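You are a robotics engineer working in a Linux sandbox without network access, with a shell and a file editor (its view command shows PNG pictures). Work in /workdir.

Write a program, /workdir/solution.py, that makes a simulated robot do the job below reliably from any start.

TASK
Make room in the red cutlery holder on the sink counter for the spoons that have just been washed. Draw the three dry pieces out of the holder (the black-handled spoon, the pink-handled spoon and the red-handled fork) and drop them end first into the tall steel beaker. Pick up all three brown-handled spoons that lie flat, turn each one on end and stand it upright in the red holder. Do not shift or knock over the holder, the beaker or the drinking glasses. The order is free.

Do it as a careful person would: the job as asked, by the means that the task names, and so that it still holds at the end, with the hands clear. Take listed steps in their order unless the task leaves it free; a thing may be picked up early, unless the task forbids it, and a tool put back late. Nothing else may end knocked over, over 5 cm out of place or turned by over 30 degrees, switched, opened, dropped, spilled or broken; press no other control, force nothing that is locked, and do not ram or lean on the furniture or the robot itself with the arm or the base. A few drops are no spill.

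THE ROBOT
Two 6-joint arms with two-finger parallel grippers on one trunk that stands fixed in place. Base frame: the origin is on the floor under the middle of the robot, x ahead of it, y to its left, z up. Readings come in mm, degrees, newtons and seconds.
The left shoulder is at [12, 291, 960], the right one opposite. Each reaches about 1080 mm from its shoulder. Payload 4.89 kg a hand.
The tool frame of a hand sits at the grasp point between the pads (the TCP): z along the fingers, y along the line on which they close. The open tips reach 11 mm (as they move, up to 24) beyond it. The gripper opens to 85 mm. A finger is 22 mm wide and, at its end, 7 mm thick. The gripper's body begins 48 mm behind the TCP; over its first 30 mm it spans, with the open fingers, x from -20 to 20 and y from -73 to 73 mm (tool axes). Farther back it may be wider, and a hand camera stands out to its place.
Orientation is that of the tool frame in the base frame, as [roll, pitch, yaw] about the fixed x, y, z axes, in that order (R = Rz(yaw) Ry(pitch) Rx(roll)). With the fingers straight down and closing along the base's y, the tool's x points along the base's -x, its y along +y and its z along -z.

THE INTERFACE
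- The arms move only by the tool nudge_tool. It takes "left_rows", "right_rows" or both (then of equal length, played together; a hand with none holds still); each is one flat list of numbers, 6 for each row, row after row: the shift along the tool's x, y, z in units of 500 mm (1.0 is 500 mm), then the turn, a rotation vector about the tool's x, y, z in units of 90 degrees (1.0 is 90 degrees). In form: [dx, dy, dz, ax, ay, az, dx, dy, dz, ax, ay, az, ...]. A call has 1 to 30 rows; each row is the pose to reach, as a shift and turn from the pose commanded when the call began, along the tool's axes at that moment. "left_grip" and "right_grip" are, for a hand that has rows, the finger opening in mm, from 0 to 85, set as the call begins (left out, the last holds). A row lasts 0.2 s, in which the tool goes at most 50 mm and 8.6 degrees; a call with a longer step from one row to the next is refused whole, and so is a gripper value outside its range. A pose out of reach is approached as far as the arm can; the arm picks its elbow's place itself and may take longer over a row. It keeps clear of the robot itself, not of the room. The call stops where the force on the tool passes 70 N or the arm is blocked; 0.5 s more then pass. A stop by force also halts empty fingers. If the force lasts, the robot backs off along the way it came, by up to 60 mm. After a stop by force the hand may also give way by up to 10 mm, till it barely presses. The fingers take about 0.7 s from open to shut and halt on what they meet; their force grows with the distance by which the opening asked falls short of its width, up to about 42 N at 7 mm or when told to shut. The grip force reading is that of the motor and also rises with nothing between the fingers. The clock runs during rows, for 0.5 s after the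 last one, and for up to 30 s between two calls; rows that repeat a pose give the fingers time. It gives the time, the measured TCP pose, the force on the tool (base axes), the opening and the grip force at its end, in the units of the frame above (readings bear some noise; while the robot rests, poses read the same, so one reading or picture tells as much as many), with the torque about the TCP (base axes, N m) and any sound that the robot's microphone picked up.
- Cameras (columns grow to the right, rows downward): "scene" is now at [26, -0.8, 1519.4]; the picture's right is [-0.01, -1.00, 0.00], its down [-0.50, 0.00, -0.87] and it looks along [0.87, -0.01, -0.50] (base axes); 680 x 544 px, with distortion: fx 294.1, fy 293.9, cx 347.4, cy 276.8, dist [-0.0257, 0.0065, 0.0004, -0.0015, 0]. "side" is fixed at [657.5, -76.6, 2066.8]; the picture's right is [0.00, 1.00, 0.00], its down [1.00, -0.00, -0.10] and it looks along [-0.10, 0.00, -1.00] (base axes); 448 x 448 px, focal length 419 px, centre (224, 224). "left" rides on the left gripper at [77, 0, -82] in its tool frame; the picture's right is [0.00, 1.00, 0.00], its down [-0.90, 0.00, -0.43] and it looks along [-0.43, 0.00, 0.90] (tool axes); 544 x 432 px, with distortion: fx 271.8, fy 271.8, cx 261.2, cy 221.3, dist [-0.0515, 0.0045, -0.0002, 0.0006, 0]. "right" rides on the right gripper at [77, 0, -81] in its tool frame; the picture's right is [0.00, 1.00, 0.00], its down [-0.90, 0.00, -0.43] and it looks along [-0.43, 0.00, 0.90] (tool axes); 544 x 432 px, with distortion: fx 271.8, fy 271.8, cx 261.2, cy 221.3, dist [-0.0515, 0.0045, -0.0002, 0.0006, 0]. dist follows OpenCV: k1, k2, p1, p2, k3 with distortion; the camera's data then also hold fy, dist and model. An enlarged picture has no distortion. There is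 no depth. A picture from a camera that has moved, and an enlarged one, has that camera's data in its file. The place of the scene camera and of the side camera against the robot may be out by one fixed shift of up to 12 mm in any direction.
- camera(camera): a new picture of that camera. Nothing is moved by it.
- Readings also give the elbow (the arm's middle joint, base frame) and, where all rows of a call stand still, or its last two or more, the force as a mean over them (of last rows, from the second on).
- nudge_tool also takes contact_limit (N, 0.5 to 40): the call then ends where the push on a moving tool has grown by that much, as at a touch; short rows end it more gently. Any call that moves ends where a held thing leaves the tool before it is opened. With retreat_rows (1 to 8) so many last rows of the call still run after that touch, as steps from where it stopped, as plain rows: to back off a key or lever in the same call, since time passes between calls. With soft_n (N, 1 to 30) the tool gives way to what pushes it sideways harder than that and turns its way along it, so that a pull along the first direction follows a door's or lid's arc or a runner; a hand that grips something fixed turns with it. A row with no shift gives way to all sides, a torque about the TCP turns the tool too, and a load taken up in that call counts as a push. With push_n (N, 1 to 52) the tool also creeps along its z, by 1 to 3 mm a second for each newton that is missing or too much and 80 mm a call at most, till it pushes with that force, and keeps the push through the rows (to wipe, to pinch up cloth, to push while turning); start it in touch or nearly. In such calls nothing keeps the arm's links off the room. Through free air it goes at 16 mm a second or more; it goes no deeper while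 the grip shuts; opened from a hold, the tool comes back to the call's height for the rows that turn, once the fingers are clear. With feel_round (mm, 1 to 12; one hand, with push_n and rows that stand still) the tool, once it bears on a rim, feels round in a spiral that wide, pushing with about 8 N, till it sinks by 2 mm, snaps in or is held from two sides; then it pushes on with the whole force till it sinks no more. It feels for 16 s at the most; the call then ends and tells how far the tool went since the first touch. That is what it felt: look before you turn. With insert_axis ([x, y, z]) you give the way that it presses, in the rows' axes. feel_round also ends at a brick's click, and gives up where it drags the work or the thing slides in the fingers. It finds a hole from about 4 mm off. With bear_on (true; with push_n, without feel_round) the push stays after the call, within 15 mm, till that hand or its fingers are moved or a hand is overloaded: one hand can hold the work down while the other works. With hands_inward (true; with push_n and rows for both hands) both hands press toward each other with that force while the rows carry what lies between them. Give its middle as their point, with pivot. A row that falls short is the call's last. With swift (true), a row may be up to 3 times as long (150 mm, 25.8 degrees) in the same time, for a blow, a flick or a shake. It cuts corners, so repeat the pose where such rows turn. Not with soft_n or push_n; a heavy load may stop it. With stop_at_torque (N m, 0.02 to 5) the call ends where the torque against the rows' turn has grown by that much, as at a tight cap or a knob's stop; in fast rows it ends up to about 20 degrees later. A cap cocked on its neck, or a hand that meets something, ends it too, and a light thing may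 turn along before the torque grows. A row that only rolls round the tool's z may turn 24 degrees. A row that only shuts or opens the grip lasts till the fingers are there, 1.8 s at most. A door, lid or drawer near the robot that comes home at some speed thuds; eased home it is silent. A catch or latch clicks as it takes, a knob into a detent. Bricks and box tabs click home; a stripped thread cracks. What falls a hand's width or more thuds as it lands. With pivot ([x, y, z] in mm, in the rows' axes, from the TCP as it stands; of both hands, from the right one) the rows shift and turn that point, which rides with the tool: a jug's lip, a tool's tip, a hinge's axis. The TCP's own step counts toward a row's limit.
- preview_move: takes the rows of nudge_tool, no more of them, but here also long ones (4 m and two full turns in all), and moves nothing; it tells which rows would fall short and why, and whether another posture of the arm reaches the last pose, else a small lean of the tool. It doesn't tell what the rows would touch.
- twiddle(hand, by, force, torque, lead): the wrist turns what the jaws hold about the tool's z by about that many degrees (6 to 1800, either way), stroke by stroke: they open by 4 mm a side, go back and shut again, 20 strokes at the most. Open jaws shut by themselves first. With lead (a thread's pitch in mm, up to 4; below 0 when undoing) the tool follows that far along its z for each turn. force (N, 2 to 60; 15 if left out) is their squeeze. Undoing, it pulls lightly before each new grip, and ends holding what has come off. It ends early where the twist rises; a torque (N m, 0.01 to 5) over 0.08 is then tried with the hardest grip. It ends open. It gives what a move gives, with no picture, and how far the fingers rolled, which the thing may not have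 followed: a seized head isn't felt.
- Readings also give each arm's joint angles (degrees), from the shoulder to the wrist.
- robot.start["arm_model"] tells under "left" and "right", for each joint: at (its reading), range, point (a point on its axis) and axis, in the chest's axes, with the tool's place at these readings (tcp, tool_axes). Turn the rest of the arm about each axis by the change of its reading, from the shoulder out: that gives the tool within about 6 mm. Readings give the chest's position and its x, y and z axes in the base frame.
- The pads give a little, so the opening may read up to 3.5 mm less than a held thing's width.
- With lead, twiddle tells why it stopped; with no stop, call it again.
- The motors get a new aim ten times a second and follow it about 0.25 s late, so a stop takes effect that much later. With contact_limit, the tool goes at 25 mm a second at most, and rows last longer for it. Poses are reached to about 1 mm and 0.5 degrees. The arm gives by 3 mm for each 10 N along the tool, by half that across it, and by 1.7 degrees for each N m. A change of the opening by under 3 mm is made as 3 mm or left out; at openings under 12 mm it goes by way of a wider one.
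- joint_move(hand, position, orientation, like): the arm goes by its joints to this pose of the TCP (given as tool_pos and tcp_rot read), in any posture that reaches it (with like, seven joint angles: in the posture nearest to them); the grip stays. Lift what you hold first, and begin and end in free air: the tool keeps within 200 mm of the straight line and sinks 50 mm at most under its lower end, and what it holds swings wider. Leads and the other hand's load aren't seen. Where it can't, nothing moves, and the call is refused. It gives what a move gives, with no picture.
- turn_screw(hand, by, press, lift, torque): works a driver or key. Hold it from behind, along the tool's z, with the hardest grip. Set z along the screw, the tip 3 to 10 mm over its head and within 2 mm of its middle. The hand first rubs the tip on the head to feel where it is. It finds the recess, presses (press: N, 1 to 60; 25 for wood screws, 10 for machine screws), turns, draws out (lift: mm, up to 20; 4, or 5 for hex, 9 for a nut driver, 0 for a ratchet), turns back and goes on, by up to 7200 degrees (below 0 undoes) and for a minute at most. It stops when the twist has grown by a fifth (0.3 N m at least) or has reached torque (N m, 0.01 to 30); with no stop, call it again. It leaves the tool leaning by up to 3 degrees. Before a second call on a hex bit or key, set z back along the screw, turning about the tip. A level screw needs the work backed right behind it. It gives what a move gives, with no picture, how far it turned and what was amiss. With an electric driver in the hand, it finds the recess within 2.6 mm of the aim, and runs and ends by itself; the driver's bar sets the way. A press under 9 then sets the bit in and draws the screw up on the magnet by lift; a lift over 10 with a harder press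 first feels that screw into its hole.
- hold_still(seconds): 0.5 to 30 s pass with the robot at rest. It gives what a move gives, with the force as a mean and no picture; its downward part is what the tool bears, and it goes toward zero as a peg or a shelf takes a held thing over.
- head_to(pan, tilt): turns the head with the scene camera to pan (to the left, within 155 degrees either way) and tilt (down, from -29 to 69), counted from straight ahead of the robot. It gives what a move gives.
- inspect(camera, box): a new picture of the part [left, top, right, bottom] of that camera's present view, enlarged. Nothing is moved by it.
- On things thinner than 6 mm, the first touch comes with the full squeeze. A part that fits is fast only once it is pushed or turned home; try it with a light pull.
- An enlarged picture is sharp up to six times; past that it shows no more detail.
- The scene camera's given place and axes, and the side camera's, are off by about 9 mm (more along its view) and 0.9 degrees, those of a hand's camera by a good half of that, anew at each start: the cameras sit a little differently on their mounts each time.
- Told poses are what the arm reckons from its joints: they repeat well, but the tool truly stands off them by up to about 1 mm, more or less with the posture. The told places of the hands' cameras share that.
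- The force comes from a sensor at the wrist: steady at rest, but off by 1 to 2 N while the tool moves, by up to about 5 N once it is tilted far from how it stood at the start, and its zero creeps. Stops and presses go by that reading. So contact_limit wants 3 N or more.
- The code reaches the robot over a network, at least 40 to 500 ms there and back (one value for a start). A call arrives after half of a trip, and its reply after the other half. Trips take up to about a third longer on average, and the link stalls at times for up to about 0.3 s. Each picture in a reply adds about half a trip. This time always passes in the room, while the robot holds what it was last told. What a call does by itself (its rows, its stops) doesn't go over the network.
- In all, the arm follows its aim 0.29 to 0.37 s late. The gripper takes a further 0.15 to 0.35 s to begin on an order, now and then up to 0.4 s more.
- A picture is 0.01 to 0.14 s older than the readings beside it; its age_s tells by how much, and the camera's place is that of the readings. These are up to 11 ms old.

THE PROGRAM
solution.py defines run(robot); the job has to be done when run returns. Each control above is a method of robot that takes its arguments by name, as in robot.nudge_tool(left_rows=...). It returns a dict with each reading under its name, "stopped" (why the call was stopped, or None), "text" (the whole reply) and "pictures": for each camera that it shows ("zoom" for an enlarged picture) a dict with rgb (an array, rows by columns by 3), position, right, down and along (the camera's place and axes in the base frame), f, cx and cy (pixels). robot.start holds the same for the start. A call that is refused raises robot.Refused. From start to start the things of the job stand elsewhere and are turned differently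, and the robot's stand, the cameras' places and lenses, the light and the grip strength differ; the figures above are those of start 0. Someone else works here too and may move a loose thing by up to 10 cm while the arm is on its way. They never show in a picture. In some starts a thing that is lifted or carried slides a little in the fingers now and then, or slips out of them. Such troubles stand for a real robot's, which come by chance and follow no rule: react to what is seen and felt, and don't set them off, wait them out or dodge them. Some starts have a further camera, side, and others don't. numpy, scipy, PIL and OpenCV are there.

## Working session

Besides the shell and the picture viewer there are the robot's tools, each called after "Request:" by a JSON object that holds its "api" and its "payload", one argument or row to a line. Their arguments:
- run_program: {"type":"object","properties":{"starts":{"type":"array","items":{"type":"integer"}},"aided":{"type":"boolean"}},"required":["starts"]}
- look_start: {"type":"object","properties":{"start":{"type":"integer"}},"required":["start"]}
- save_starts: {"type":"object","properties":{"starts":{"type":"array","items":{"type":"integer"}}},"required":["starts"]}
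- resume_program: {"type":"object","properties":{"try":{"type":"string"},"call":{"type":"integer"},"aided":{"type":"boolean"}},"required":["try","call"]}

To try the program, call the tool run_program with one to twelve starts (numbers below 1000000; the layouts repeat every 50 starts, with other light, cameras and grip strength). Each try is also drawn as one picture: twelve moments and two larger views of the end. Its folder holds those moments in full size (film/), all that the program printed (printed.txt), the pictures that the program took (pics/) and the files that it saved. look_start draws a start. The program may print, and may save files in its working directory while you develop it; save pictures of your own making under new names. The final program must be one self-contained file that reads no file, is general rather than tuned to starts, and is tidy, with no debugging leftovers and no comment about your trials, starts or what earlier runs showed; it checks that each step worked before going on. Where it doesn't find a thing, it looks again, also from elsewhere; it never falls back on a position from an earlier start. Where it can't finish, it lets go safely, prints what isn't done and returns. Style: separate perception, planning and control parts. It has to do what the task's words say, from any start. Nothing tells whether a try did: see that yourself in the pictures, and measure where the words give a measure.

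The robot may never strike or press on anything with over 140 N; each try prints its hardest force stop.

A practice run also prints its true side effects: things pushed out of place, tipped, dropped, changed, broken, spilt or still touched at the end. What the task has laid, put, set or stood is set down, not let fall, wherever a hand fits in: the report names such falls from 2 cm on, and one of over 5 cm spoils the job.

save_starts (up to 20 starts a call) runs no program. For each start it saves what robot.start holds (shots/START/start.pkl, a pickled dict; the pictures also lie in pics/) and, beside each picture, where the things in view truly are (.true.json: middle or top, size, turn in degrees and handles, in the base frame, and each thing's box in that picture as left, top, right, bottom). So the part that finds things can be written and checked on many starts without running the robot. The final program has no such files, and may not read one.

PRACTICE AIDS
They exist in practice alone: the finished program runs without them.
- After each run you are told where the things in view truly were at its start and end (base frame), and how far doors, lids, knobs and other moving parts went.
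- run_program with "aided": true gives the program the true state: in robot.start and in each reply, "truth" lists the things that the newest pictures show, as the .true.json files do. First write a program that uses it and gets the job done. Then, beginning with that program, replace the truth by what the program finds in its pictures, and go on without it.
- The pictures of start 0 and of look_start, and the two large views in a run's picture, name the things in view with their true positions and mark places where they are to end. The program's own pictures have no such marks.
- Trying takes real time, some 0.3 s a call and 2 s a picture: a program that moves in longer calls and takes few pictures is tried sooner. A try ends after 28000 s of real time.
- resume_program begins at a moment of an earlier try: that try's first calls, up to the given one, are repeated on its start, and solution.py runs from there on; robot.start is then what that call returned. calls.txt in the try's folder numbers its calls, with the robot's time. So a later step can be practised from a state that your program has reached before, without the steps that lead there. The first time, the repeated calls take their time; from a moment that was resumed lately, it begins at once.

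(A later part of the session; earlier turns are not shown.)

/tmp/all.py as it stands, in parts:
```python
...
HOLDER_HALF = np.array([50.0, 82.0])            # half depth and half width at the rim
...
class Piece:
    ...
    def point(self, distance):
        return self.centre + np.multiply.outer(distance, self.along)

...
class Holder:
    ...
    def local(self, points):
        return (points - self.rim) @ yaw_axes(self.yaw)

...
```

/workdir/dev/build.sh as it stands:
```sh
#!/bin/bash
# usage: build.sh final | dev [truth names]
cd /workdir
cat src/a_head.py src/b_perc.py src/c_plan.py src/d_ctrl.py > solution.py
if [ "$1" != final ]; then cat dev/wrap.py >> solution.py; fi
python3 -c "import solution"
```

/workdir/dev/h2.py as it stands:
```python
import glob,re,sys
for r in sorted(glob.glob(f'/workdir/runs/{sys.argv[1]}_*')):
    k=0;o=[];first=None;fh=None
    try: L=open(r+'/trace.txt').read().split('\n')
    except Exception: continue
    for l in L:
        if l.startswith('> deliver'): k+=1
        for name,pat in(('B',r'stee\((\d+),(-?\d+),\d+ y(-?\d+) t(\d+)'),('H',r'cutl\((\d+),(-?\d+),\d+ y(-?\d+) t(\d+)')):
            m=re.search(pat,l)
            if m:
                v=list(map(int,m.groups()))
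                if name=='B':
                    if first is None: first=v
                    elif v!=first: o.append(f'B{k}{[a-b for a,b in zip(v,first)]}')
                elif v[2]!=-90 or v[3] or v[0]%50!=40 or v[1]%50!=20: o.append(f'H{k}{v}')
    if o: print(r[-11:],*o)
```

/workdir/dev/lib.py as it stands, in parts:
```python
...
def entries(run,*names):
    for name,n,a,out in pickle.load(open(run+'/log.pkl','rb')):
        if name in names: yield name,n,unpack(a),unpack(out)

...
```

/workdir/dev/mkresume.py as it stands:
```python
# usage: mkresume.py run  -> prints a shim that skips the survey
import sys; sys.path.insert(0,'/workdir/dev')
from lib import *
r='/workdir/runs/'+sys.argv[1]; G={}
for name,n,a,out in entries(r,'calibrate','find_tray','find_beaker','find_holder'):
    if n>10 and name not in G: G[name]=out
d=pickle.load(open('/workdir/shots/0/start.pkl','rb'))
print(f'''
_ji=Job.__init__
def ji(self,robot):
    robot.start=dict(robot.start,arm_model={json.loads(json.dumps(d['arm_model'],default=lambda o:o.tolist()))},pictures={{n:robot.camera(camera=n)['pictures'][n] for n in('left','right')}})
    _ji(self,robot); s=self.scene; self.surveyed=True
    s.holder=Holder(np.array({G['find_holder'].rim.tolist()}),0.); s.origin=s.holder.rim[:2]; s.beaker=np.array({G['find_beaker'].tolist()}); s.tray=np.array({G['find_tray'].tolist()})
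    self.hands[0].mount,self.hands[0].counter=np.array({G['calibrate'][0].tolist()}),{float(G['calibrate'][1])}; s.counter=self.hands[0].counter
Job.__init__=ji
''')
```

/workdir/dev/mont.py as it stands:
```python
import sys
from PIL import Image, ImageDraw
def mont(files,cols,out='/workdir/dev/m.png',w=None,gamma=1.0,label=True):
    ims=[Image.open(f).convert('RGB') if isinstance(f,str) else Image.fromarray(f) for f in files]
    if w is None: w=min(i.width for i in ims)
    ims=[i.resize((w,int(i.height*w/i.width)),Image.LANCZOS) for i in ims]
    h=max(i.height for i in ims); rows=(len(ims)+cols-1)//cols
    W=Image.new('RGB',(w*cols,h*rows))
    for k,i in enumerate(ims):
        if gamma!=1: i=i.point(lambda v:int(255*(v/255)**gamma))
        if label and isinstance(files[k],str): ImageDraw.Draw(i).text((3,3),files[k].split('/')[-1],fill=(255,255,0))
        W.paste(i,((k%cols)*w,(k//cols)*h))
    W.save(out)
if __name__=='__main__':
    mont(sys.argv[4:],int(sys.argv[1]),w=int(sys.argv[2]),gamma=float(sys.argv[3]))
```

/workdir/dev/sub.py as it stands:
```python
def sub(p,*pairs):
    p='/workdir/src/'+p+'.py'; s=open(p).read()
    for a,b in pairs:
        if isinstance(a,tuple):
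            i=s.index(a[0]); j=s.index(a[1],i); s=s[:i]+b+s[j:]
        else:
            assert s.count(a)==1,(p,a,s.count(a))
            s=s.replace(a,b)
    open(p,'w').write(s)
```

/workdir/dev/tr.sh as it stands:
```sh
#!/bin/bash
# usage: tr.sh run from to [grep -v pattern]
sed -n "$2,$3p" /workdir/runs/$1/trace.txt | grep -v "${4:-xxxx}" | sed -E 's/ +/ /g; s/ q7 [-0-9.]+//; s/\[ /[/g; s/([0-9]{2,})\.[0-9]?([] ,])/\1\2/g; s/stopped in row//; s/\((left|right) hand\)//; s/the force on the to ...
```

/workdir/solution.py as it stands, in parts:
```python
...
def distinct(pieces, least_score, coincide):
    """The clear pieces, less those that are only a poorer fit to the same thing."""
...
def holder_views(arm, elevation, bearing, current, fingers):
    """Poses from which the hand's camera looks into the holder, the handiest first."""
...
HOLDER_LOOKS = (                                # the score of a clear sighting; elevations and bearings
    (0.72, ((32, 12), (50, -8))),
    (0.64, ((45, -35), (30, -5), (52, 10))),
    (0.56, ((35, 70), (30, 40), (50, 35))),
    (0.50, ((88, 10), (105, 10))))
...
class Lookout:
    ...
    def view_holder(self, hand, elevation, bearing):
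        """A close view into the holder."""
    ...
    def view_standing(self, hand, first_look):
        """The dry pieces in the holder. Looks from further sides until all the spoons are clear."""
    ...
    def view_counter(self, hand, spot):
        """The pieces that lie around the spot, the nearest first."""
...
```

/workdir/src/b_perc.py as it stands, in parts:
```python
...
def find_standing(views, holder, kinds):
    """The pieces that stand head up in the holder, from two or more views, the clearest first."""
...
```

```bash
cd /workdir && dev/build.sh dev && python3 dev/mkresume.py 029_start116 | sed "s/self.surveyed=True/self.surveyed=True; s.dry=['spoon','fork']/" >> solution.py && tail -8 solution.py | cut -c1-160
```

```text
_ji=Job.__init__
def ji(self,robot):
    robot.start=dict(robot.start,arm_model={'left': {'at': [20.31, -11.98, 0.0, 73.53, 61.61, 90.12, 20.27], 'range': [[-170.0, 170.0], [-95.0, 112.0], [0.0, 0.
    _ji(self,robot); s=self.scene; self.surveyed=True; s.dry=['spoon','fork']
    s.holder=Holder(np.array([839.4082972012209, -29.499658358550487, 1084.5104012446172]),0.); s.origin=s.holder.rim[:2]; s.beaker=np.array([585.6705289251279,
    self.hands[0].mount,self.hands[0].counter=np.array([-0.05961617644450456, 2.5394990792445724, 0.3062834210204089, -0.31431864932450976, 0.46690215378693867,
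Job.__init__=ji
```

Request:
{"api": "resume_program", "payload": {
  "try": "029_start116",
  "call": 58,
  "aided": true
}}

```text
start 116: the program ran to its end; ended at 699 s after 229 calls; force stops 0; side effects: none; picture: runs/030_start116/film.png
truly, at the start (base frame, mm): spoon middle [841.0, -49.0, 1011.0], turned -1.0 degrees; steel beaker middle [586.0, -270.0, 995.0], turned -103.0 degrees; fork middle [873.0, -47.0, 1016.0], turned 0.0 degrees; spoon middle [854.0, -11.0, 1013.0], turned 16.0 degrees; spoon middle [818.0, 342.0, 927.0], turned -130.0 degrees; spoon middle [630.0, 10.0, 924.0], turned 0.0 degrees; spoon middle [668.0, -120.0, 924.0], turned 141.0 degrees
truly, at the end (base frame, mm): spoon middle [606.0, -287.0, 1015.0], turned -40.0 degrees; steel beaker middle [586.0, -270.0, 995.0], turned -103.0 degrees; fork middle [610.0, -269.0, 1015.0], turned -30.0 degrees; spoon middle [840.0, -11.0, 1012.0], turned -16.0 degrees; spoon middle [857.0, 8.0, 1014.0], turned -1.0 degrees; spoon middle [867.0, 22.0, 1015.0], turned -2.0 degrees; spoon middle [860.0, -73.0, 1014.0], turned -1.0 degrees
truly, parts that move: kitchen tap handle turns from 0 (shut) to 90 (open) degrees: -0 at the start, -0 to -0 on the way, -0 at the end; kitchen tap spout turns from -30 (shut) to 30 (open) degrees: 0 at the start, 0 to 0 on the way, 0 at the end
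Setback: the right hand has no room to take a lying spoon
Not done: a dry spoon is not in the beaker
```

```bash
cd /workdir && ls runs | tail -3 && W=170 dev/tr.sh 030_start116 1 140 'find_holder' | cut -c1-150 | head -110
```

```text
029_start120
029_start121
030_start116
 T spoo(607,-287,1015 y-37 t77 f924) stee(586,-270,995 y-103 t0 f920) fork(826,-41,1011 y177 t112 f924) spoo(839,-9,1012 y-14 t92 f921) spoo(818,342,9
> draw
 #3 t136 r [653 -71 1113 5.7 0. 58] o 85 F [-3.0, 4.8, -2.2] 
 #5 t139 r [714 -4.4 1133 -9.2 -0.1 47] o 85 F [-2.7, 3.3, -1.4] 
 find_standing 3.8s 
 #7 t146 r [735 53 1121 -36 -0.1 52] o 85 F [-2.2, 1.4, -2.9] 
 #9 t150 r [704 -8.2 1087 -6.6 -0.2 67] o 85 F [-3.7, 4.5, -2.0] 
 #11 t153 r [716 -44 1138 8.7 0.1 45] o 85 F [-1.9, 4.6, -0.4] 
 find_standing 5.1s 
 #13 t162 r [772 80 1137 -38 0. 45] o 85 F [-1.8, 1.3, -3.3] 
 #15 t165 r [737 68 1091 -18 0.1 65] o 85 F [-3.5, 3.6, -2.8] 
 find_standing 3.7s 
 #17 t177 r [689 -40 1093 -87 0.1 -0. ] o 85 F [0.3, 0.9, -0.2] 
 #18 t181 r [689 -119 1097 142 0. 0.1] o 85 F [-0.9, -0.5, 0.0] 
 #19 t186 r [787 -148 1099 74 -0.2 62] o 85 F [-3.6, 3.5, -0.1] 
 #21 t190 r [639 -178 1141 37 0.4 60] o 85 F [-3.3, 5.2, -0.7] 
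 #23 t192 r [734 -93 1133 33 -0.3 47] o 85 F [-3.4, 3.8, -0.5] 
 find_standing 5.1s 
 #25 t202 r [777 -55 1201 26 0.1 9.5] o 85 F [-0.7, 0.3, 0.7] 
 #27 t204 r [866 -31 1180 26 0.2 27] o 85 F [-1.9, 2.2, 0.2] 
 find_standing 3.6s fork[828 -40 1010] y177 e68 s0.60 
 #29 t211 r [866 -31 1179 26 0.2 27] o 39 F [-2.2, 2.2, 0.5] 
 #30 t218 r [688 -108 1146 130 0.3 18] o 39 F [-0.1, -1.4, 0.0] 
 #31 t223 r [690 -37 1147 -83 0.1 6.5] o 39 F [0.5, -0.5, 0.2] 
 #32 t228 r [765 -33 1146 -7.8 -0.6 58] o 39 F [-2.8, 3.8, -1.8] 
 #33 t231 r [787 -35 1105 -7.8 -0.6 58] o 39 F [-3.4, 4.5, -2.1] 
 #34 t232 r [787 -35 1105 -7.8 -0.6 58] o 19 F [-3.3, 4.6, -1.7] 
 #35 t236 r [828 -65 1312 2.5 -0.2 37] o 19 F [-3.0, 2.9, -1.0] 
> deliver
 T fork(832,-66,1210 y150 t91 f1118) spoo(838,-9,1012 y-14 t92 f921)
 find_held 0.4s fork[833 -65 1209] y151 e90 s0.60 was fork[833 -65 1209] y151 e90 s0.60
 #37 t241 r [689 -172 1152 -39 -0.2 34] o 19 F [-1.6, 0.8, -1.5] 
 #38 t245 r [690 -209 1151 -150 -0.3 24] o 19 F [0.4, -3.1, -2.2] 
 T fork(707,-199,1051 y-148 t78 f960)
 find_beaker 0.3s [586 -269 1069] 
 #40 t251 r [691 -209 1150 -56 -0.3 34] o 19 F [-0.6, -0.8, -2.8] 
 #41 t254 r [589 -258 1312 -30 0.2 37] o 19 F [-1.3, 0.8, -1.6] 
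 T fork(591,-259,1210 y123 t90 f1117)
 find_held 0.4s fork[592 -259 1209] y-106 e90 s0.60 was fork[592 -259 1209] y-106 e90 s0.60
 #43 t256 r [590 -256 1312 -30 0.2 37] o 19 F [-1.4, 1.6, -1.8] 
 #44 t260 r [603 -264 1219 -29 -0.4 33] o 19 F [-1.6, 0.8, -1.2] 
 #45 t265 r [613 -270 1132 -30 0.3 29] o 19 F [-0.9, 1.7, -1.2] 
 #46 t267 r [613 -270 1120 -30 0.1 29] o 19 F [-1.4, 1.0, -1.6]  9 : TOUCH
 T spoo(607,-287,1015 y-38 t77 f924) fork(602,-265,1019 y-28 t82 f927)
 find_beaker 0.2s None 
 #48 t269 r [613 -270 1121 -30 0. 29] o 28 F [-1.6, 0.7, -1.3] 
 #49 t271 r [583 -253 1175 -30 0. 29] o 28 F [-1.2, 1.7, -1.7] 
> draw
 #50 t274 r [652 -61 1115 4.2 0.1 58] o 85 F [-4.0, 4.9, -1.3] 
 T spoo(606,-287,1015 y-40 t77 f924) fork(610,-269,1015 y-30 t76 f924)
 #52 t276 r [714 -4.9 1132 -9.7 0.1 47] o 85 F [-2.3, 2.5, -1.7] 
 find_standing 1.5s 
 #54 t281 r [735 53 1121 -36 0.1 52] o 85 F [-1.4, 0.2, -3.2] 
 #56 t284 r [704 -8.6 1087 -6.6 -0.4 67] o 85 F [-3.7, 4.4, -2.7] 
 #58 t287 r [716 -43 1137 8.6 0.2 45] o 85 F [-2.8, 3.8, -1.1] 
 find_standing 2.3s 
 #60 t293 r [770 80 1137 -39 0.3 45] o 85 F [-1.7, 1.2, -2.5] 
 #62 t296 r [736 67 1091 -18 -0.1 65] o 85 F [-3.4, 3.7, -2.1] 
 find_standing 1.6s 
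 #64 t306 r [690 -41 1093 -87 -0.2 0.3] o 85 F [0.1, -0.6, -1.0] 
 #65 t311 r [689 -118 1096 143 -0.3 -0.1] o 85 F [-1.1, -0.4, -0.5] 
 #66 t315 r [786 -149 1099 74 -0.2 62] o 85 F [-3.0, 4.3, -0.3] 
 #68 t319 r [643 -181 1142 38 0.4 60] o 85 F [-3.2, 5.4, -0.3] 
 #70 t322 r [734 -94 1133 33 0.1 47] o 85 F [-3.6, 4.9, 0.8] 
 find_standing 2.4s 
 #72 t328 r [776 -54 1201 26 -0.4 9.7] o 85 F [-0.6, 0.9, -0.4] 
 #74 t330 r [866 -29 1179 26 0.3 27] o 85 F [-2.3, 3.0, 0.6] 
 find_standing 1.7s 
> search_counter
 #76 t336 r [596 -244 1244 106 -0.4 13] o 85 F [0.6, 0.4, -0.2] 
 #77 t339 r [350 -440 1311 179 0.3 0.2] o 85 F [-0.1, -0.8, -0.4] 
 find_lying 3.9s spoonB[602 -3.4 924] y-1 e0 s0.73; spoonB[640 -133 924] y139 e0 s0.68; spoonB[795 321 924] y-129 e0 s0.67; spoonB[643 -640 924] y-3 e
 #83 t350 r [629 -50 1037 120 0.1 25] o 85 F [-0.8, -0.5, 0.2] 
 find_lying 1.2s spoonB[630 10 924] y0 e0 s0.81 
> pick
> view_lying right spoonB[630 10 924] y0 e0 s0.81
 #85 t352 r [659 -41 1036 119 -0.2 25] o 85 F [-0.7, -0.9, 0.5] 
 find_lying 1.3s spoonB[629 9.9 924] y0 e0 s0.82; spoonB[668 -120 924] y140 e0 s0.51 
Setback: the right hand has no room to take a lying spoon
> pick
> view_lying right spoonB[668 -120 924] y140 e0 s0.51
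 #87 t360 r [660 -41 1035 -158 0. 24] o 85 F [1.9, -2.5, -1.7] 
 #88 t363 r [667 -62 1036 -89 -0.1 25] o 85 F [0.7, -2.2, -2.3] 
 find_lying 1.2s spoonB[629 9.9 924] y-0 e0 s0.79; spoonB[668 -120 924] y141 e0 s0.61 
 #90 t366 r [667 -62 1036 -90 -0.1 25] o 46 F [0.6, -1.3, -1.9] 
 #91 t371 r [609 -72 988 141 0.3 -31] o 46 F [-1.0, 1.4, -0.6] 
 #92 t373 r [609 -72 957 141 -0.3 -32 ] o 46 F [-0.3, 0.5, -0.9] 
 #93 t376 r [608 -72 942 141 0.1 -32] o 46 F [-1.4, 1.8, -0.8]  10 : TOUCH
 #94 t377 r [608 -72 945 141 -0. -31] o 46 F [-0.8, 0.4, -0.4] 
 #95 t379 r [608 -72 945 141 0. -31] o 29 F [-0.6, 0.8, -0.2] 
 #96 t381 r [608 -72 988 141 0.1 -32] o 29 F [-0.9, 0.7, -2.2] 
> deliver
 #97 t386 r [658 -99 1114 -123 -0.1 24] o 29 F [1.4, -2.6, -2.2] 
 #98 t391 r [708 -20 1115 -1.7 0.2 55] o 29 F [-3.4, 4.0, -0.3] 
 T spoo(727,-22,1039 y-3 t88 f947)
 T spoo(727,-22,1039 y-3 t87 f947)
 find_held 0.3s spoonB[727 -22 1033] y-2 e87 s0.60 was spoonB[727 -21 1038] y-5 e87 s0.61
 has_brown_handle 0.0s True 
 #101 t395 r [811 -67 1290 -1.3 -0.2 58] o 29 F [-4.4, 4.5, -1.5] 
 T spoo(833,-68,1215 y141 t90 f1123)
 find_held 0.3s spoonB[833 -68 1211] y125 e90 s0.64 was spoonB[833 -68 1209] y66 e90 s0.60
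 #103 t397 r [812 -67 1287 -1.3 -0.2 58] o 29 F [-3.5, 4.1, -1.4] 
 #104 t401 r [826 -66 1199 -1.8 -1.2 53] o 29 F [-3.5, 3.5, -1.3] 
 #105 t406 r [841 -63 1110 -1.3 -2.8 48] o 29 F [-3.2, 3.0, -1.3] 
 #106 t409 r [841 -64 1093 -1.3 -2.8 48] o 29 F [-2.3, 3.6, -0.9]  12 : TOUCH
 T spoo(850,-68,1016 y15 t80 f924)
 #108 t412 r [841 -64 1094 -1.3 -2.8 48] o 38 F [-2.2, 3.6, -0.9] 
 #109 t413 r [805 -63 1148 -1.3 -2.8 48] o 38 F [-2.3, 3.5, -0.8] 
> pick
> view_lying right spoonB[629 9.9 924] y-0 e0 s0.79
```

```bash
cd /workdir/dev && cat > s24.py <<'EOF'
from lib import *
import lib
_d=distinct
lib.distinct=lambda c,l,f:_d(c,0.1,f)
C=[('030_start116',0,28),('030_start116',50,75),('029_start116',56,80),('026_start76',150,175),('026_start76',109,133),('026_start76',67,91),('025_start65',127,150),('025_start65',85,108)]
for r,a0,a1 in C[int(sys.argv[1])::2]:
    V=[]
    for name,n,a,out in entries('/workdir/runs/'+r,'find_standing'):
        if a0<=n<=a1: V+=a[0]; H=a[1]
    T=[(t['name'],H.local(np.array(t['centre'])).round()) for t in {tuple(t['centre']):t for v in V[-4:] for t in v.truth if t['name'] in('spoon','fork')}.values() if (np.abs(H.local(np.array(t['centre']))[:2])<HOLDER_HALF).all()]
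    t0=time.time(); P=find_standing(V,H,['spoon','spoon','fork','fork'])
    print(r,a0,len(V),[t[0] for t in T],*[f'{p.kind[0]}{H.local(p.point(66)).round().astype(int)} {p.score:.2f}' for p in P],round(time.time()-t0),flush=True)
EOF
(python3 s24.py 0 > a0.txt 2>&1 & python3 s24.py 1 > a1.txt 2>&1; wait); cat a0.txt a1.txt
```

```text
030_start116 0 12 ['fork', 'spoon'] f[-38 -17 -22] 0.39 s[ 23  11 -15] 0.39 f[-35  21 -23] 0.27 f[-35 -40 -23] 0.27 21
029_start116 56 10 ['fork', 'spoon'] f[-36 -15 -13] 0.53 s[ 23   7 -14] 0.36 f[-35 -40 -23] 0.30 f[-36  22 -23] 0.29 17
026_start76 109 10 ['fork'] f[ 42 -17  -4] 0.73 f[-35 -59 -23] 0.30 s[ 23   1 -18] 0.29 f[-36 -41 -22] 0.28 17
025_start65 127 10 [] f[-35  15 -23] 0.29 s[-44 -21 -20] 0.29 f[-36 -59 -22] 0.28 f[ 36   2 -34] 0.26 18
030_start116 50 12 ['spoon'] s[ 24  10 -14] 0.40 f[-35 -32 -23] 0.28 f[-35  15 -23] 0.27 f[-41 -52 -21] 0.26 22
026_start76 150 10 [] f[-35 -62 -23] 0.31 f[-35  26 -23] 0.31 f[-35 -31 -23] 0.29 f[ 39   3 -36] 0.25 18
026_start76 67 10 ['spoon', 'fork'] s[ 32 -17  -4] 0.56 f[-35  27 -23] 0.30 f[-36 -60 -23] 0.29 f[-35 -39 -23] 0.29 17
025_start65 85 10 ['fork'] f[ 40 -17  -4] 0.78 f[-36  15 -23] 0.31 s[ 42   2 -27] 0.29 f[-36 -50 -23] 0.28 17
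```

```bash
cd /workdir/dev && python3 - <<'EOF'
from sub import sub
sub('b_perc',('def find_standing(views, holder, kinds):','def find_standing(views, holder, kinds, least_score=0.5):'),
('distinct(candidates, 0.5, in_line)','distinct(candidates, least_score, in_line)'))
sub('d_ctrl',(('    def view_standing(self','    def view_counter('),'''    def view_standing(self, hand, first_look):
        """The dry pieces in the holder. Looks from further sides until all the spoons are clear.

        A piece that mirrors the red walls is faint from every side, but shows in all views together.
        """
        scene, pieces, all_views = self.scene, [], []
        for least_score, angles in HOLDER_LOOKS[first_look:] + HOLDER_LOOKS[:first_look]:
            views = [self.view_holder(hand, *pair) for pair in angles
                     if holder_views(hand.arm, *pair, hand.pose, hand.viewing_fingers)]
            all_views += views
            if len(views) > 1:
                pieces = distinct(pieces + find_standing(views, scene.holder, scene.dry), 0, same_head)
            clear = [piece.kind for piece in pieces if piece.score > least_score]
            if clear and clear.count("spoon") >= scene.dry.count("spoon"):
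                break
        if all_views and not pieces and sum(not piece.washed for piece in scene.lying) < len(scene.dry):
            return find_standing(all_views, scene.holder, scene.dry, 0.34)
        return pieces

'''))
EOF
cd .. && dev/build.sh dev && python3 dev/mkresume.py 029_start116 | sed "s/self.surveyed=True/self.surveyed=True; s.dry=['spoon','fork']/" >> solution.py; awk 'length>104{print FILENAME":"FNR": "$0}' src/*.py
```

```text
(no output)
```

Request:
{"api": "resume_program", "payload": {
  "try": "029_start116",
  "call": 58,
  "aided": true
}}

```text
start 116: the program ran to its end; ended at 706 s after 218 calls; force stops 0; side effects: none; picture: runs/031_start116/film.png
truly, at the start (base frame, mm): spoon middle [841.0, -49.0, 1011.0], turned -1.0 degrees; steel beaker middle [586.0, -270.0, 995.0], turned -103.0 degrees; fork middle [873.0, -47.0, 1016.0], turned 0.0 degrees; spoon middle [854.0, -11.0, 1013.0], turned 16.0 degrees; spoon middle [818.0, 342.0, 927.0], turned -130.0 degrees; spoon middle [630.0, 10.0, 924.0], turned 0.0 degrees; spoon middle [668.0, -120.0, 924.0], turned 141.0 degrees
truly, at the end (base frame, mm): spoon middle [606.0, -287.0, 1015.0], turned -36.0 degrees; steel beaker middle [586.0, -270.0, 995.0], turned -103.0 degrees; fork middle [612.0, -268.0, 1015.0], turned -27.0 degrees; spoon middle [592.0, -274.0, 1016.0], turned -30.0 degrees; spoon middle [856.0, 6.0, 1015.0], turned 0.0 degrees; spoon middle [867.0, 21.0, 1015.0], turned -8.0 degrees; spoon middle [864.0, -70.0, 1015.0], turned 8.0 degrees
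truly, parts that move: kitchen tap handle turns from 0 (shut) to 90 (open) degrees: -0 at the start, -0 to -0 on the way, -0 at the end
Setback: the right hand has no room to take a lying spoon
Done.
```

```bash
cd /workdir && dev/build.sh dev; python3 dev/h2.py 031; W=150 dev/tr.sh 031_start116 1 200 'find_holder' | grep -A12 'find_standing 1[0-9]\|find_standing [6-9]\.' | head -16; W=150 dev/tr.sh 029_start121 1 400 'find_holder' | grep -B9 -A5 'Setback'; W=150 dev/tr.sh 029_start120 1 400 'find_holder' | grep -B4 -A9 'Setback'
```

```text
31_start116 H0[840, -25, -92, 0]
 find_standing 19.6s fork[829 -40 1010] y178 e68 s0.45; spoon[838 -7.5 1009] y-17 e67 s0.38 
 #29 t233 r [866 -30 1179 26 0.1 27] o 39 F [-2.1, 3.0, -0.2] 
 #30 t240 r [689 -105 1146 136 0.1 18] o 39 F [-0.1, -0.8, 0.1] 
 #31 t245 r [689 -33 1145 -78 0.1 5.9] o 39 F [-0.4, -1.3, 0.5] 
 #32 t250 r [759 -33 1145 -9.3 -0.1 72] o 39 F [-4.4, 3.6, -2.8] 
 #33 t253 r [781 -36 1103 -9.4 0.1 73] o 39 F [-3.5, 4.9, -2.0] 
 #34 t255 r [781 -36 1103 -9.4 0.1 73] o 19 F [-3.3, 4.5, -1.7] 
 #35 t258 r [825 -64 1313 -19 0.4 51 ] o 19 F [-2.8, 3.0, -1.7] 
> deliver
 T fork(831,-66,1211 y-69 t90 f1118)
 find_held 0.4s fork[830 -66 1207] y-36 e89 s0.66 was fork[833 -66 1208] y-73 e90 s0.45
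 #37 t263 r [688 -208 1153 -52 -0.1 44] o 19 F [-0.4, 0.4, -2.8] 
 #38 t267 r [690 -209 1151 -149 0.2 25 ] o 19 F [0.4, -3.3, -2.1] 
--
 find_standing 8.2s spoon[838 -9.1 1009] y-13 e66 s0.38 
 #76 t368 r [866 -31 1179 26 -0.1 27] o 25 F [-2.2, 2.8, 0.2] 
 #56 t118 r [818 99 1105 6. -7.7 52] o 30 F [0.5, 1.4, -0.7] 
 #57 t122 r [764 111 1309 -4.3 0. 78] o 30 F [1.2, 2.9, -1.5] 
> deliver
 T spoo(783,115,1210 y-67 t88 f1117)
 find_held 0.3s spoon[781 114 1209] y-64 e86 s0.68 was spoon[782 109 1209 ] y-8 e90 s0.93
 #59 t127 r [573 -27 1274 -24 0.4 4.4] o 30 F [-0.4, 0.4, -0.8] 
 #60 t131 r [596 -150 1152 -120 -0.1 25] o 29 F [-0.3, 0.8, -0.2] 
 T spoo(632,-94,1075 y-122 t37 f1015)
 find_beaker 0.3s [537 -255 1069] 
Setback: there is no room to put the piece in
> lay_down
 #62 t135 r [507 10 988 -150 -0.2 -9.7] o 29 F [0.0, -0.2, -0.6] 
 #63 t137 r [508 11 957 -150 0.2 -9.8] o 29 F [0.1, 0.1, 0.7] 
 #64 t139 r [507 11 945 -149 0. -9.5] o 29 F [0.1, 0.2, 1.1]  9 : TOUCH
 #65 t141 r [507 11 945 -149 0. -9.5] o 38 F [0.1, 0.4, 0.2] 
> view_lying left spoonB[879 61 924] y2 e0 s0.52
 #188 t431 l [627 122 1127 168 0.1 22] o 85 F [0.2, 0.2, 0.1] 
 #189 t436 l [878 117 1037 -90 0. 25 ] o 85 F [-0.7, -0.3, -0.3] 
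 find_lying 1.3s 
Setback: a piece is not where it was seen
> search_counter
 #191 t442 l [350 441 1306 179 0.2 -0.6] o 85 F [0.2, 0.0, -0.2] 
 find_lying 3.8s 
Done.
```

Request:
{"api": "run_program", "payload": {
  "starts": [122,123,124,125,126,127,128,129],
  "aided": true
}}

```text
start 122: the program ran to its end; ended at 494 s after 210 calls; force stops 0; side effects: none; picture: runs/032_start122/film.png
truly, at the start (base frame, mm): spoon middle [741.0, -49.0, 1011.0], turned -1.0 degrees; steel beaker middle [495.0, -376.0, 995.0], turned -149.0 degrees; fork middle [773.0, -47.0, 1016.0], turned 0.0 degrees; spoon middle [754.0, -11.0, 1013.0], turned 16.0 degrees; spoon middle [684.0, 228.0, 927.0], turned -123.0 degrees; cutlery holder top [740.0, -30.0, 924.0], turned -90.0 degrees; spoon middle [523.0, -6.0, 924.0], turned 140.0 degrees; spoon middle [500.0, -182.0, 924.0], turned 21.0 degrees
truly, at the end (base frame, mm): spoon middle [515.0, -390.0, 1014.0], turned -31.0 degrees; steel beaker middle [495.0, -376.0, 995.0], turned -149.0 degrees; fork middle [518.0, -374.0, 1015.0], turned -32.0 degrees; spoon middle [503.0, -379.0, 1015.0], turned -30.0 degrees; spoon middle [766.0, 17.0, 1015.0], turned -3.0 degrees; cutlery holder top [740.0, -30.0, 924.0], turned -90.0 degrees; spoon middle [765.0, -79.0, 1015.0], turned 0.0 degrees; spoon middle [755.0, -63.0, 1014.0], turned -1.0 degrees
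Setback: a spoon slipped out of the fingers
Done.

start 123: the program ran to its end; ended at 483 s after 203 calls; force stops 0; side effects: none; picture: runs/032_start123/film.png
truly, at the start (base frame, mm): spoon middle [791.0, -49.0, 1011.0], turned -1.0 degrees; steel beaker middle [573.0, -344.0, 995.0], turned -29.0 degrees; fork middle [823.0, -47.0, 1016.0], turned 0.0 degrees; spoon middle [804.0, -12.0, 1013.0], turned 16.0 degrees; spoon middle [638.0, 193.0, 927.0], turned 39.0 degrees; cutlery holder top [790.0, -30.0, 924.0], turned -90.0 degrees; spoon middle [557.0, 20.0, 924.0], turned -15.0 degrees; spoon middle [613.0, -133.0, 924.0], turned 61.0 degrees
truly, at the end (base frame, mm): spoon middle [596.0, -360.0, 1015.0], turned -36.0 degrees; steel beaker middle [573.0, -344.0, 995.0], turned -29.0 degrees; fork middle [582.0, -350.0, 1015.0], turned -31.0 degrees; spoon middle [597.0, -344.0, 1015.0], turned -34.0 degrees; spoon middle [816.0, 19.0, 1015.0], turned 0.0 degrees; cutlery holder top [790.0, -30.0, 924.0], turned -90.0 degrees; spoon middle [805.0, 3.0, 1014.0], turned 0.0 degrees; spoon middle [816.0, -77.0, 1015.0], turned 1.0 degrees
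Done.

start 124: the program ran to its end; ended at 494 s after 205 calls; force stops 0; side effects: none; picture: runs/032_start124/film.png
truly, at the start (base frame, mm): spoon middle [741.0, -49.0, 1011.0], turned -1.0 degrees; steel beaker middle [549.0, -470.0, 995.0], turned 103.0 degrees; fork middle [773.0, -47.0, 1016.0], turned 0.0 degrees; spoon middle [754.0, -11.0, 1013.0], turned 16.0 degrees; spoon middle [658.0, 384.0, 927.0], turned 85.0 degrees; cutlery holder top [740.0, -30.0, 924.0], turned -90.0 degrees; spoon middle [575.0, -205.0, 924.0], turned -90.0 degrees; spoon middle [530.0, -54.0, 924.0], turned 167.0 degrees
truly, at the end (base frame, mm): spoon middle [566.0, -488.0, 1015.0], turned -44.0 degrees; steel beaker middle [549.0, -470.0, 995.0], turned 103.0 degrees; fork middle [556.0, -477.0, 1015.0], turned -33.0 degrees; spoon middle [572.0, -472.0, 1015.0], turned -43.0 degrees; spoon middle [754.0, 0.0, 1014.0], turned -4.0 degrees; cutlery holder top [740.0, -30.0, 924.0], turned -90.0 degrees; spoon middle [764.0, 16.0, 1015.0], turned -5.0 degrees; spoon middle [765.0, -77.0, 1015.0], turned 0.0 degrees
truly, parts that move: kitchen tap handle turns from 0 (shut) to 90 (open) degrees: -0 at the start, -0 to -0 on the way, -0 at the end; kitchen tap spout turns from -30 (shut) to 30 (open) degrees: 0 at the start, 0 to 0 on the way, 0 at the end
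Done.

start 125: the program ran to its end; ended at 515 s after 206 calls; force stops 0; side effects: none; picture: runs/032_start125/film.png
truly, at the start (base frame, mm): spoon middle [841.0, 1.0, 1011.0], turned -1.0 degrees; steel beaker middle [661.0, -384.0, 995.0], turned 143.0 degrees; fork middle [873.0, 3.0, 1016.0], turned 0.0 degrees; spoon middle [854.0, 39.0, 1013.0], turned 16.0 degrees; spoon middle [759.0, 412.0, 927.0], turned 24.0 degrees; cutlery holder top [840.0, 20.0, 924.0], turned -90.0 degrees; spoon middle [657.0, 81.0, 924.0], turned 176.0 degrees; spoon middle [646.0, -50.0, 924.0], turned -42.0 degrees
truly, at the end (base frame, mm): spoon middle [684.0, -399.0, 1015.0], turned -30.0 degrees; steel beaker middle [661.0, -384.0, 995.0], turned 143.0 degrees; fork middle [684.0, -383.0, 1015.0], turned -33.0 degrees; spoon middle [670.0, -388.0, 1015.0], turned -26.0 degrees; spoon middle [856.0, 51.0, 1015.0], turned -2.0 degrees; cutlery holder top [840.0, 20.0, 924.0], turned -90.0 degrees; spoon middle [860.0, -23.0, 1014.0], turned 7.0 degrees; spoon middle [866.0, 68.0, 1015.0], turned 0.0 degrees
truly, parts that move: kitchen tap handle turns from 0 (shut) to 90 (open) degrees: -0 at the start, -0 to -0 on the way, -0 at the end; kitchen tap spout turns from -30 (shut) to 30 (open) degrees: 0 at the start, 0 to 0 on the way, 0 at the end
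Done.

start 126: the program ran to its end; ended at 447 s after 194 calls; force stops 0; side effects: none; picture: runs/032_start126/film.png
truly, at the start (base frame, mm): spoon middle [741.0, 1.0, 1011.0], turned -1.0 degrees; steel beaker middle [516.0, -293.0, 995.0], turned -77.0 degrees; fork middle [773.0, 3.0, 1016.0], turned 0.0 degrees; spoon middle [754.0, 38.0, 1013.0], turned 16.0 degrees; spoon middle [679.0, 356.0, 927.0], turned 142.0 degrees; cutlery holder top [740.0, 20.0, 924.0], turned -90.0 degrees; spoon middle [550.0, 32.0, 924.0], turned -129.0 degrees; spoon middle [543.0, -113.0, 924.0], turned -24.0 degrees; drinking glass middle [760.0, -227.0, 970.0], turned -90.0 degrees
truly, at the end (base frame, mm): spoon middle [539.0, -309.0, 1015.0], turned -33.0 degrees; steel beaker middle [516.0, -293.0, 995.0], turned -77.0 degrees; fork middle [526.0, -297.0, 1015.0], turned -31.0 degrees; spoon middle [540.0, -292.0, 1015.0], turned -34.0 degrees; spoon middle [761.0, 67.0, 1014.0], turned -3.0 degrees; cutlery holder top [740.0, 20.0, 924.0], turned -90.0 degrees; spoon middle [766.0, -28.0, 1015.0], turned 0.0 degrees; spoon middle [755.0, 50.0, 1014.0], turned -2.0 degrees
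Done.

start 127: the program ran to its end; ended at 643 s after 260 calls; force stops 0; side effects: none; picture: runs/032_start127/film.png
truly, at the start (base frame, mm): spoon middle [741.0, 1.0, 1011.0], turned -1.0 degrees; steel beaker middle [577.0, -310.0, 995.0], turned -113.0 degrees; fork middle [773.0, 3.0, 1016.0], turned 0.0 degrees; spoon middle [754.0, 38.0, 1013.0], turned 16.0 degrees; spoon middle [684.0, 414.0, 927.0], turned 114.0 degrees; spoon middle [564.0, 45.0, 924.0], turned -10.0 degrees; spoon middle [542.0, -61.0, 924.0], turned 3.0 degrees
truly, at the end (base frame, mm): spoon middle [599.0, -327.0, 1015.0], turned -36.0 degrees; steel beaker middle [577.0, -310.0, 995.0], turned -113.0 degrees; fork middle [587.0, -316.0, 1015.0], turned -31.0 degrees; spoon middle [602.0, -309.0, 1015.0], turned -32.0 degrees; spoon middle [755.0, 50.0, 1014.0], turned -2.0 degrees; spoon middle [766.0, 67.0, 1015.0], turned -6.0 degrees; spoon middle [765.0, -26.0, 1015.0], turned 3.0 degrees
truly, parts that move: kitchen tap handle turns from 0 (shut) to 90 (open) degrees: -0 at the start, -0 to -0 on the way, -0 at the end; kitchen tap spout turns from -30 (shut) to 30 (open) degrees: 0 at the start, 0 to 0 on the way, 0 at the end
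Setback: the fingers closed to 0 mm instead of 14 mm
Setback: a spoon slipped out of the fingers
Done.

start 128: the program ran to its end; ended at 476 s after 210 calls; force stops 0; side effects: none; picture: runs/032_start128/film.png
truly, at the start (base frame, mm): spoon middle [791.0, 1.0, 1011.0], turned -1.0 degrees; steel beaker middle [566.0, -450.0, 995.0], turned 126.0 degrees; fork middle [823.0, 3.0, 1016.0], turned 0.0 degrees; spoon middle [804.0, 38.0, 1013.0], turned 16.0 degrees; spoon middle [796.0, 371.0, 927.0], turned 94.0 degrees; cutlery holder top [790.0, 20.0, 924.0], turned -90.0 degrees; spoon middle [550.0, 41.0, 924.0], turned 1.0 degrees; spoon middle [553.0, -86.0, 924.0], turned 60.0 degrees
truly, at the end (base frame, mm): spoon middle [586.0, -468.0, 1015.0], turned -44.0 degrees; steel beaker middle [566.0, -450.0, 995.0], turned 126.0 degrees; fork middle [576.0, -452.0, 1015.0], turned -25.0 degrees; spoon middle [587.0, -455.0, 1015.0], turned -45.0 degrees; spoon middle [806.0, 51.0, 1015.0], turned -2.0 degrees; cutlery holder top [790.0, 20.0, 924.0], turned -90.0 degrees; spoon middle [811.0, 68.0, 1014.0], turned -1.0 degrees; spoon middle [812.0, -27.0, 1014.0], turned 2.0 degrees
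truly, parts that move: kitchen tap handle turns from 0 (shut) to 90 (open) degrees: -0 at the start, -0 to -0 on the way, -0 at the end; kitchen tap spout turns from -30 (shut) to 30 (open) degrees: 0 at the start, 0 to 0 on the way, 0 at the end
Done.

start 129: the program ran to its end; ended at 528 s after 222 calls; force stops 0; side effects: none; picture: runs/032_start129/film.png
truly, at the start (base frame, mm): spoon middle [741.0, 1.0, 1011.0], turned -1.0 degrees; steel beaker middle [528.0, -172.0, 995.0], turned 48.0 degrees; fork middle [773.0, 3.0, 1016.0], turned 0.0 degrees; spoon middle [754.0, 38.0, 1013.0], turned 16.0 degrees; spoon middle [624.0, 302.0, 927.0], turned -50.0 degrees; spoon middle [530.0, 60.0, 924.0], turned 0.0 degrees; spoon middle [530.0, -20.0, 924.0], turned 0.0 degrees; cutlery holder middle [740.0, 20.0, 1002.0], turned -90.0 degrees
truly, at the end (base frame, mm): spoon middle [552.0, -181.0, 1015.0], turned -17.0 degrees; steel beaker middle [528.0, -172.0, 995.0], turned 48.0 degrees; fork middle [538.0, -188.0, 1014.0], turned -49.0 degrees; spoon middle [551.0, -161.0, 1016.0], turned -9.0 degrees; spoon middle [766.0, 70.0, 1015.0], turned 0.0 degrees; cutlery holder top [740.0, 20.0, 924.0], turned -90.0 degrees; spoon middle [767.0, -28.0, 1015.0], turned 0.0 degrees; spoon middle [756.0, 49.0, 1015.0], turned -4.0 degrees
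Setback: the fingers closed to 0 mm instead of 14 mm
Done.
```

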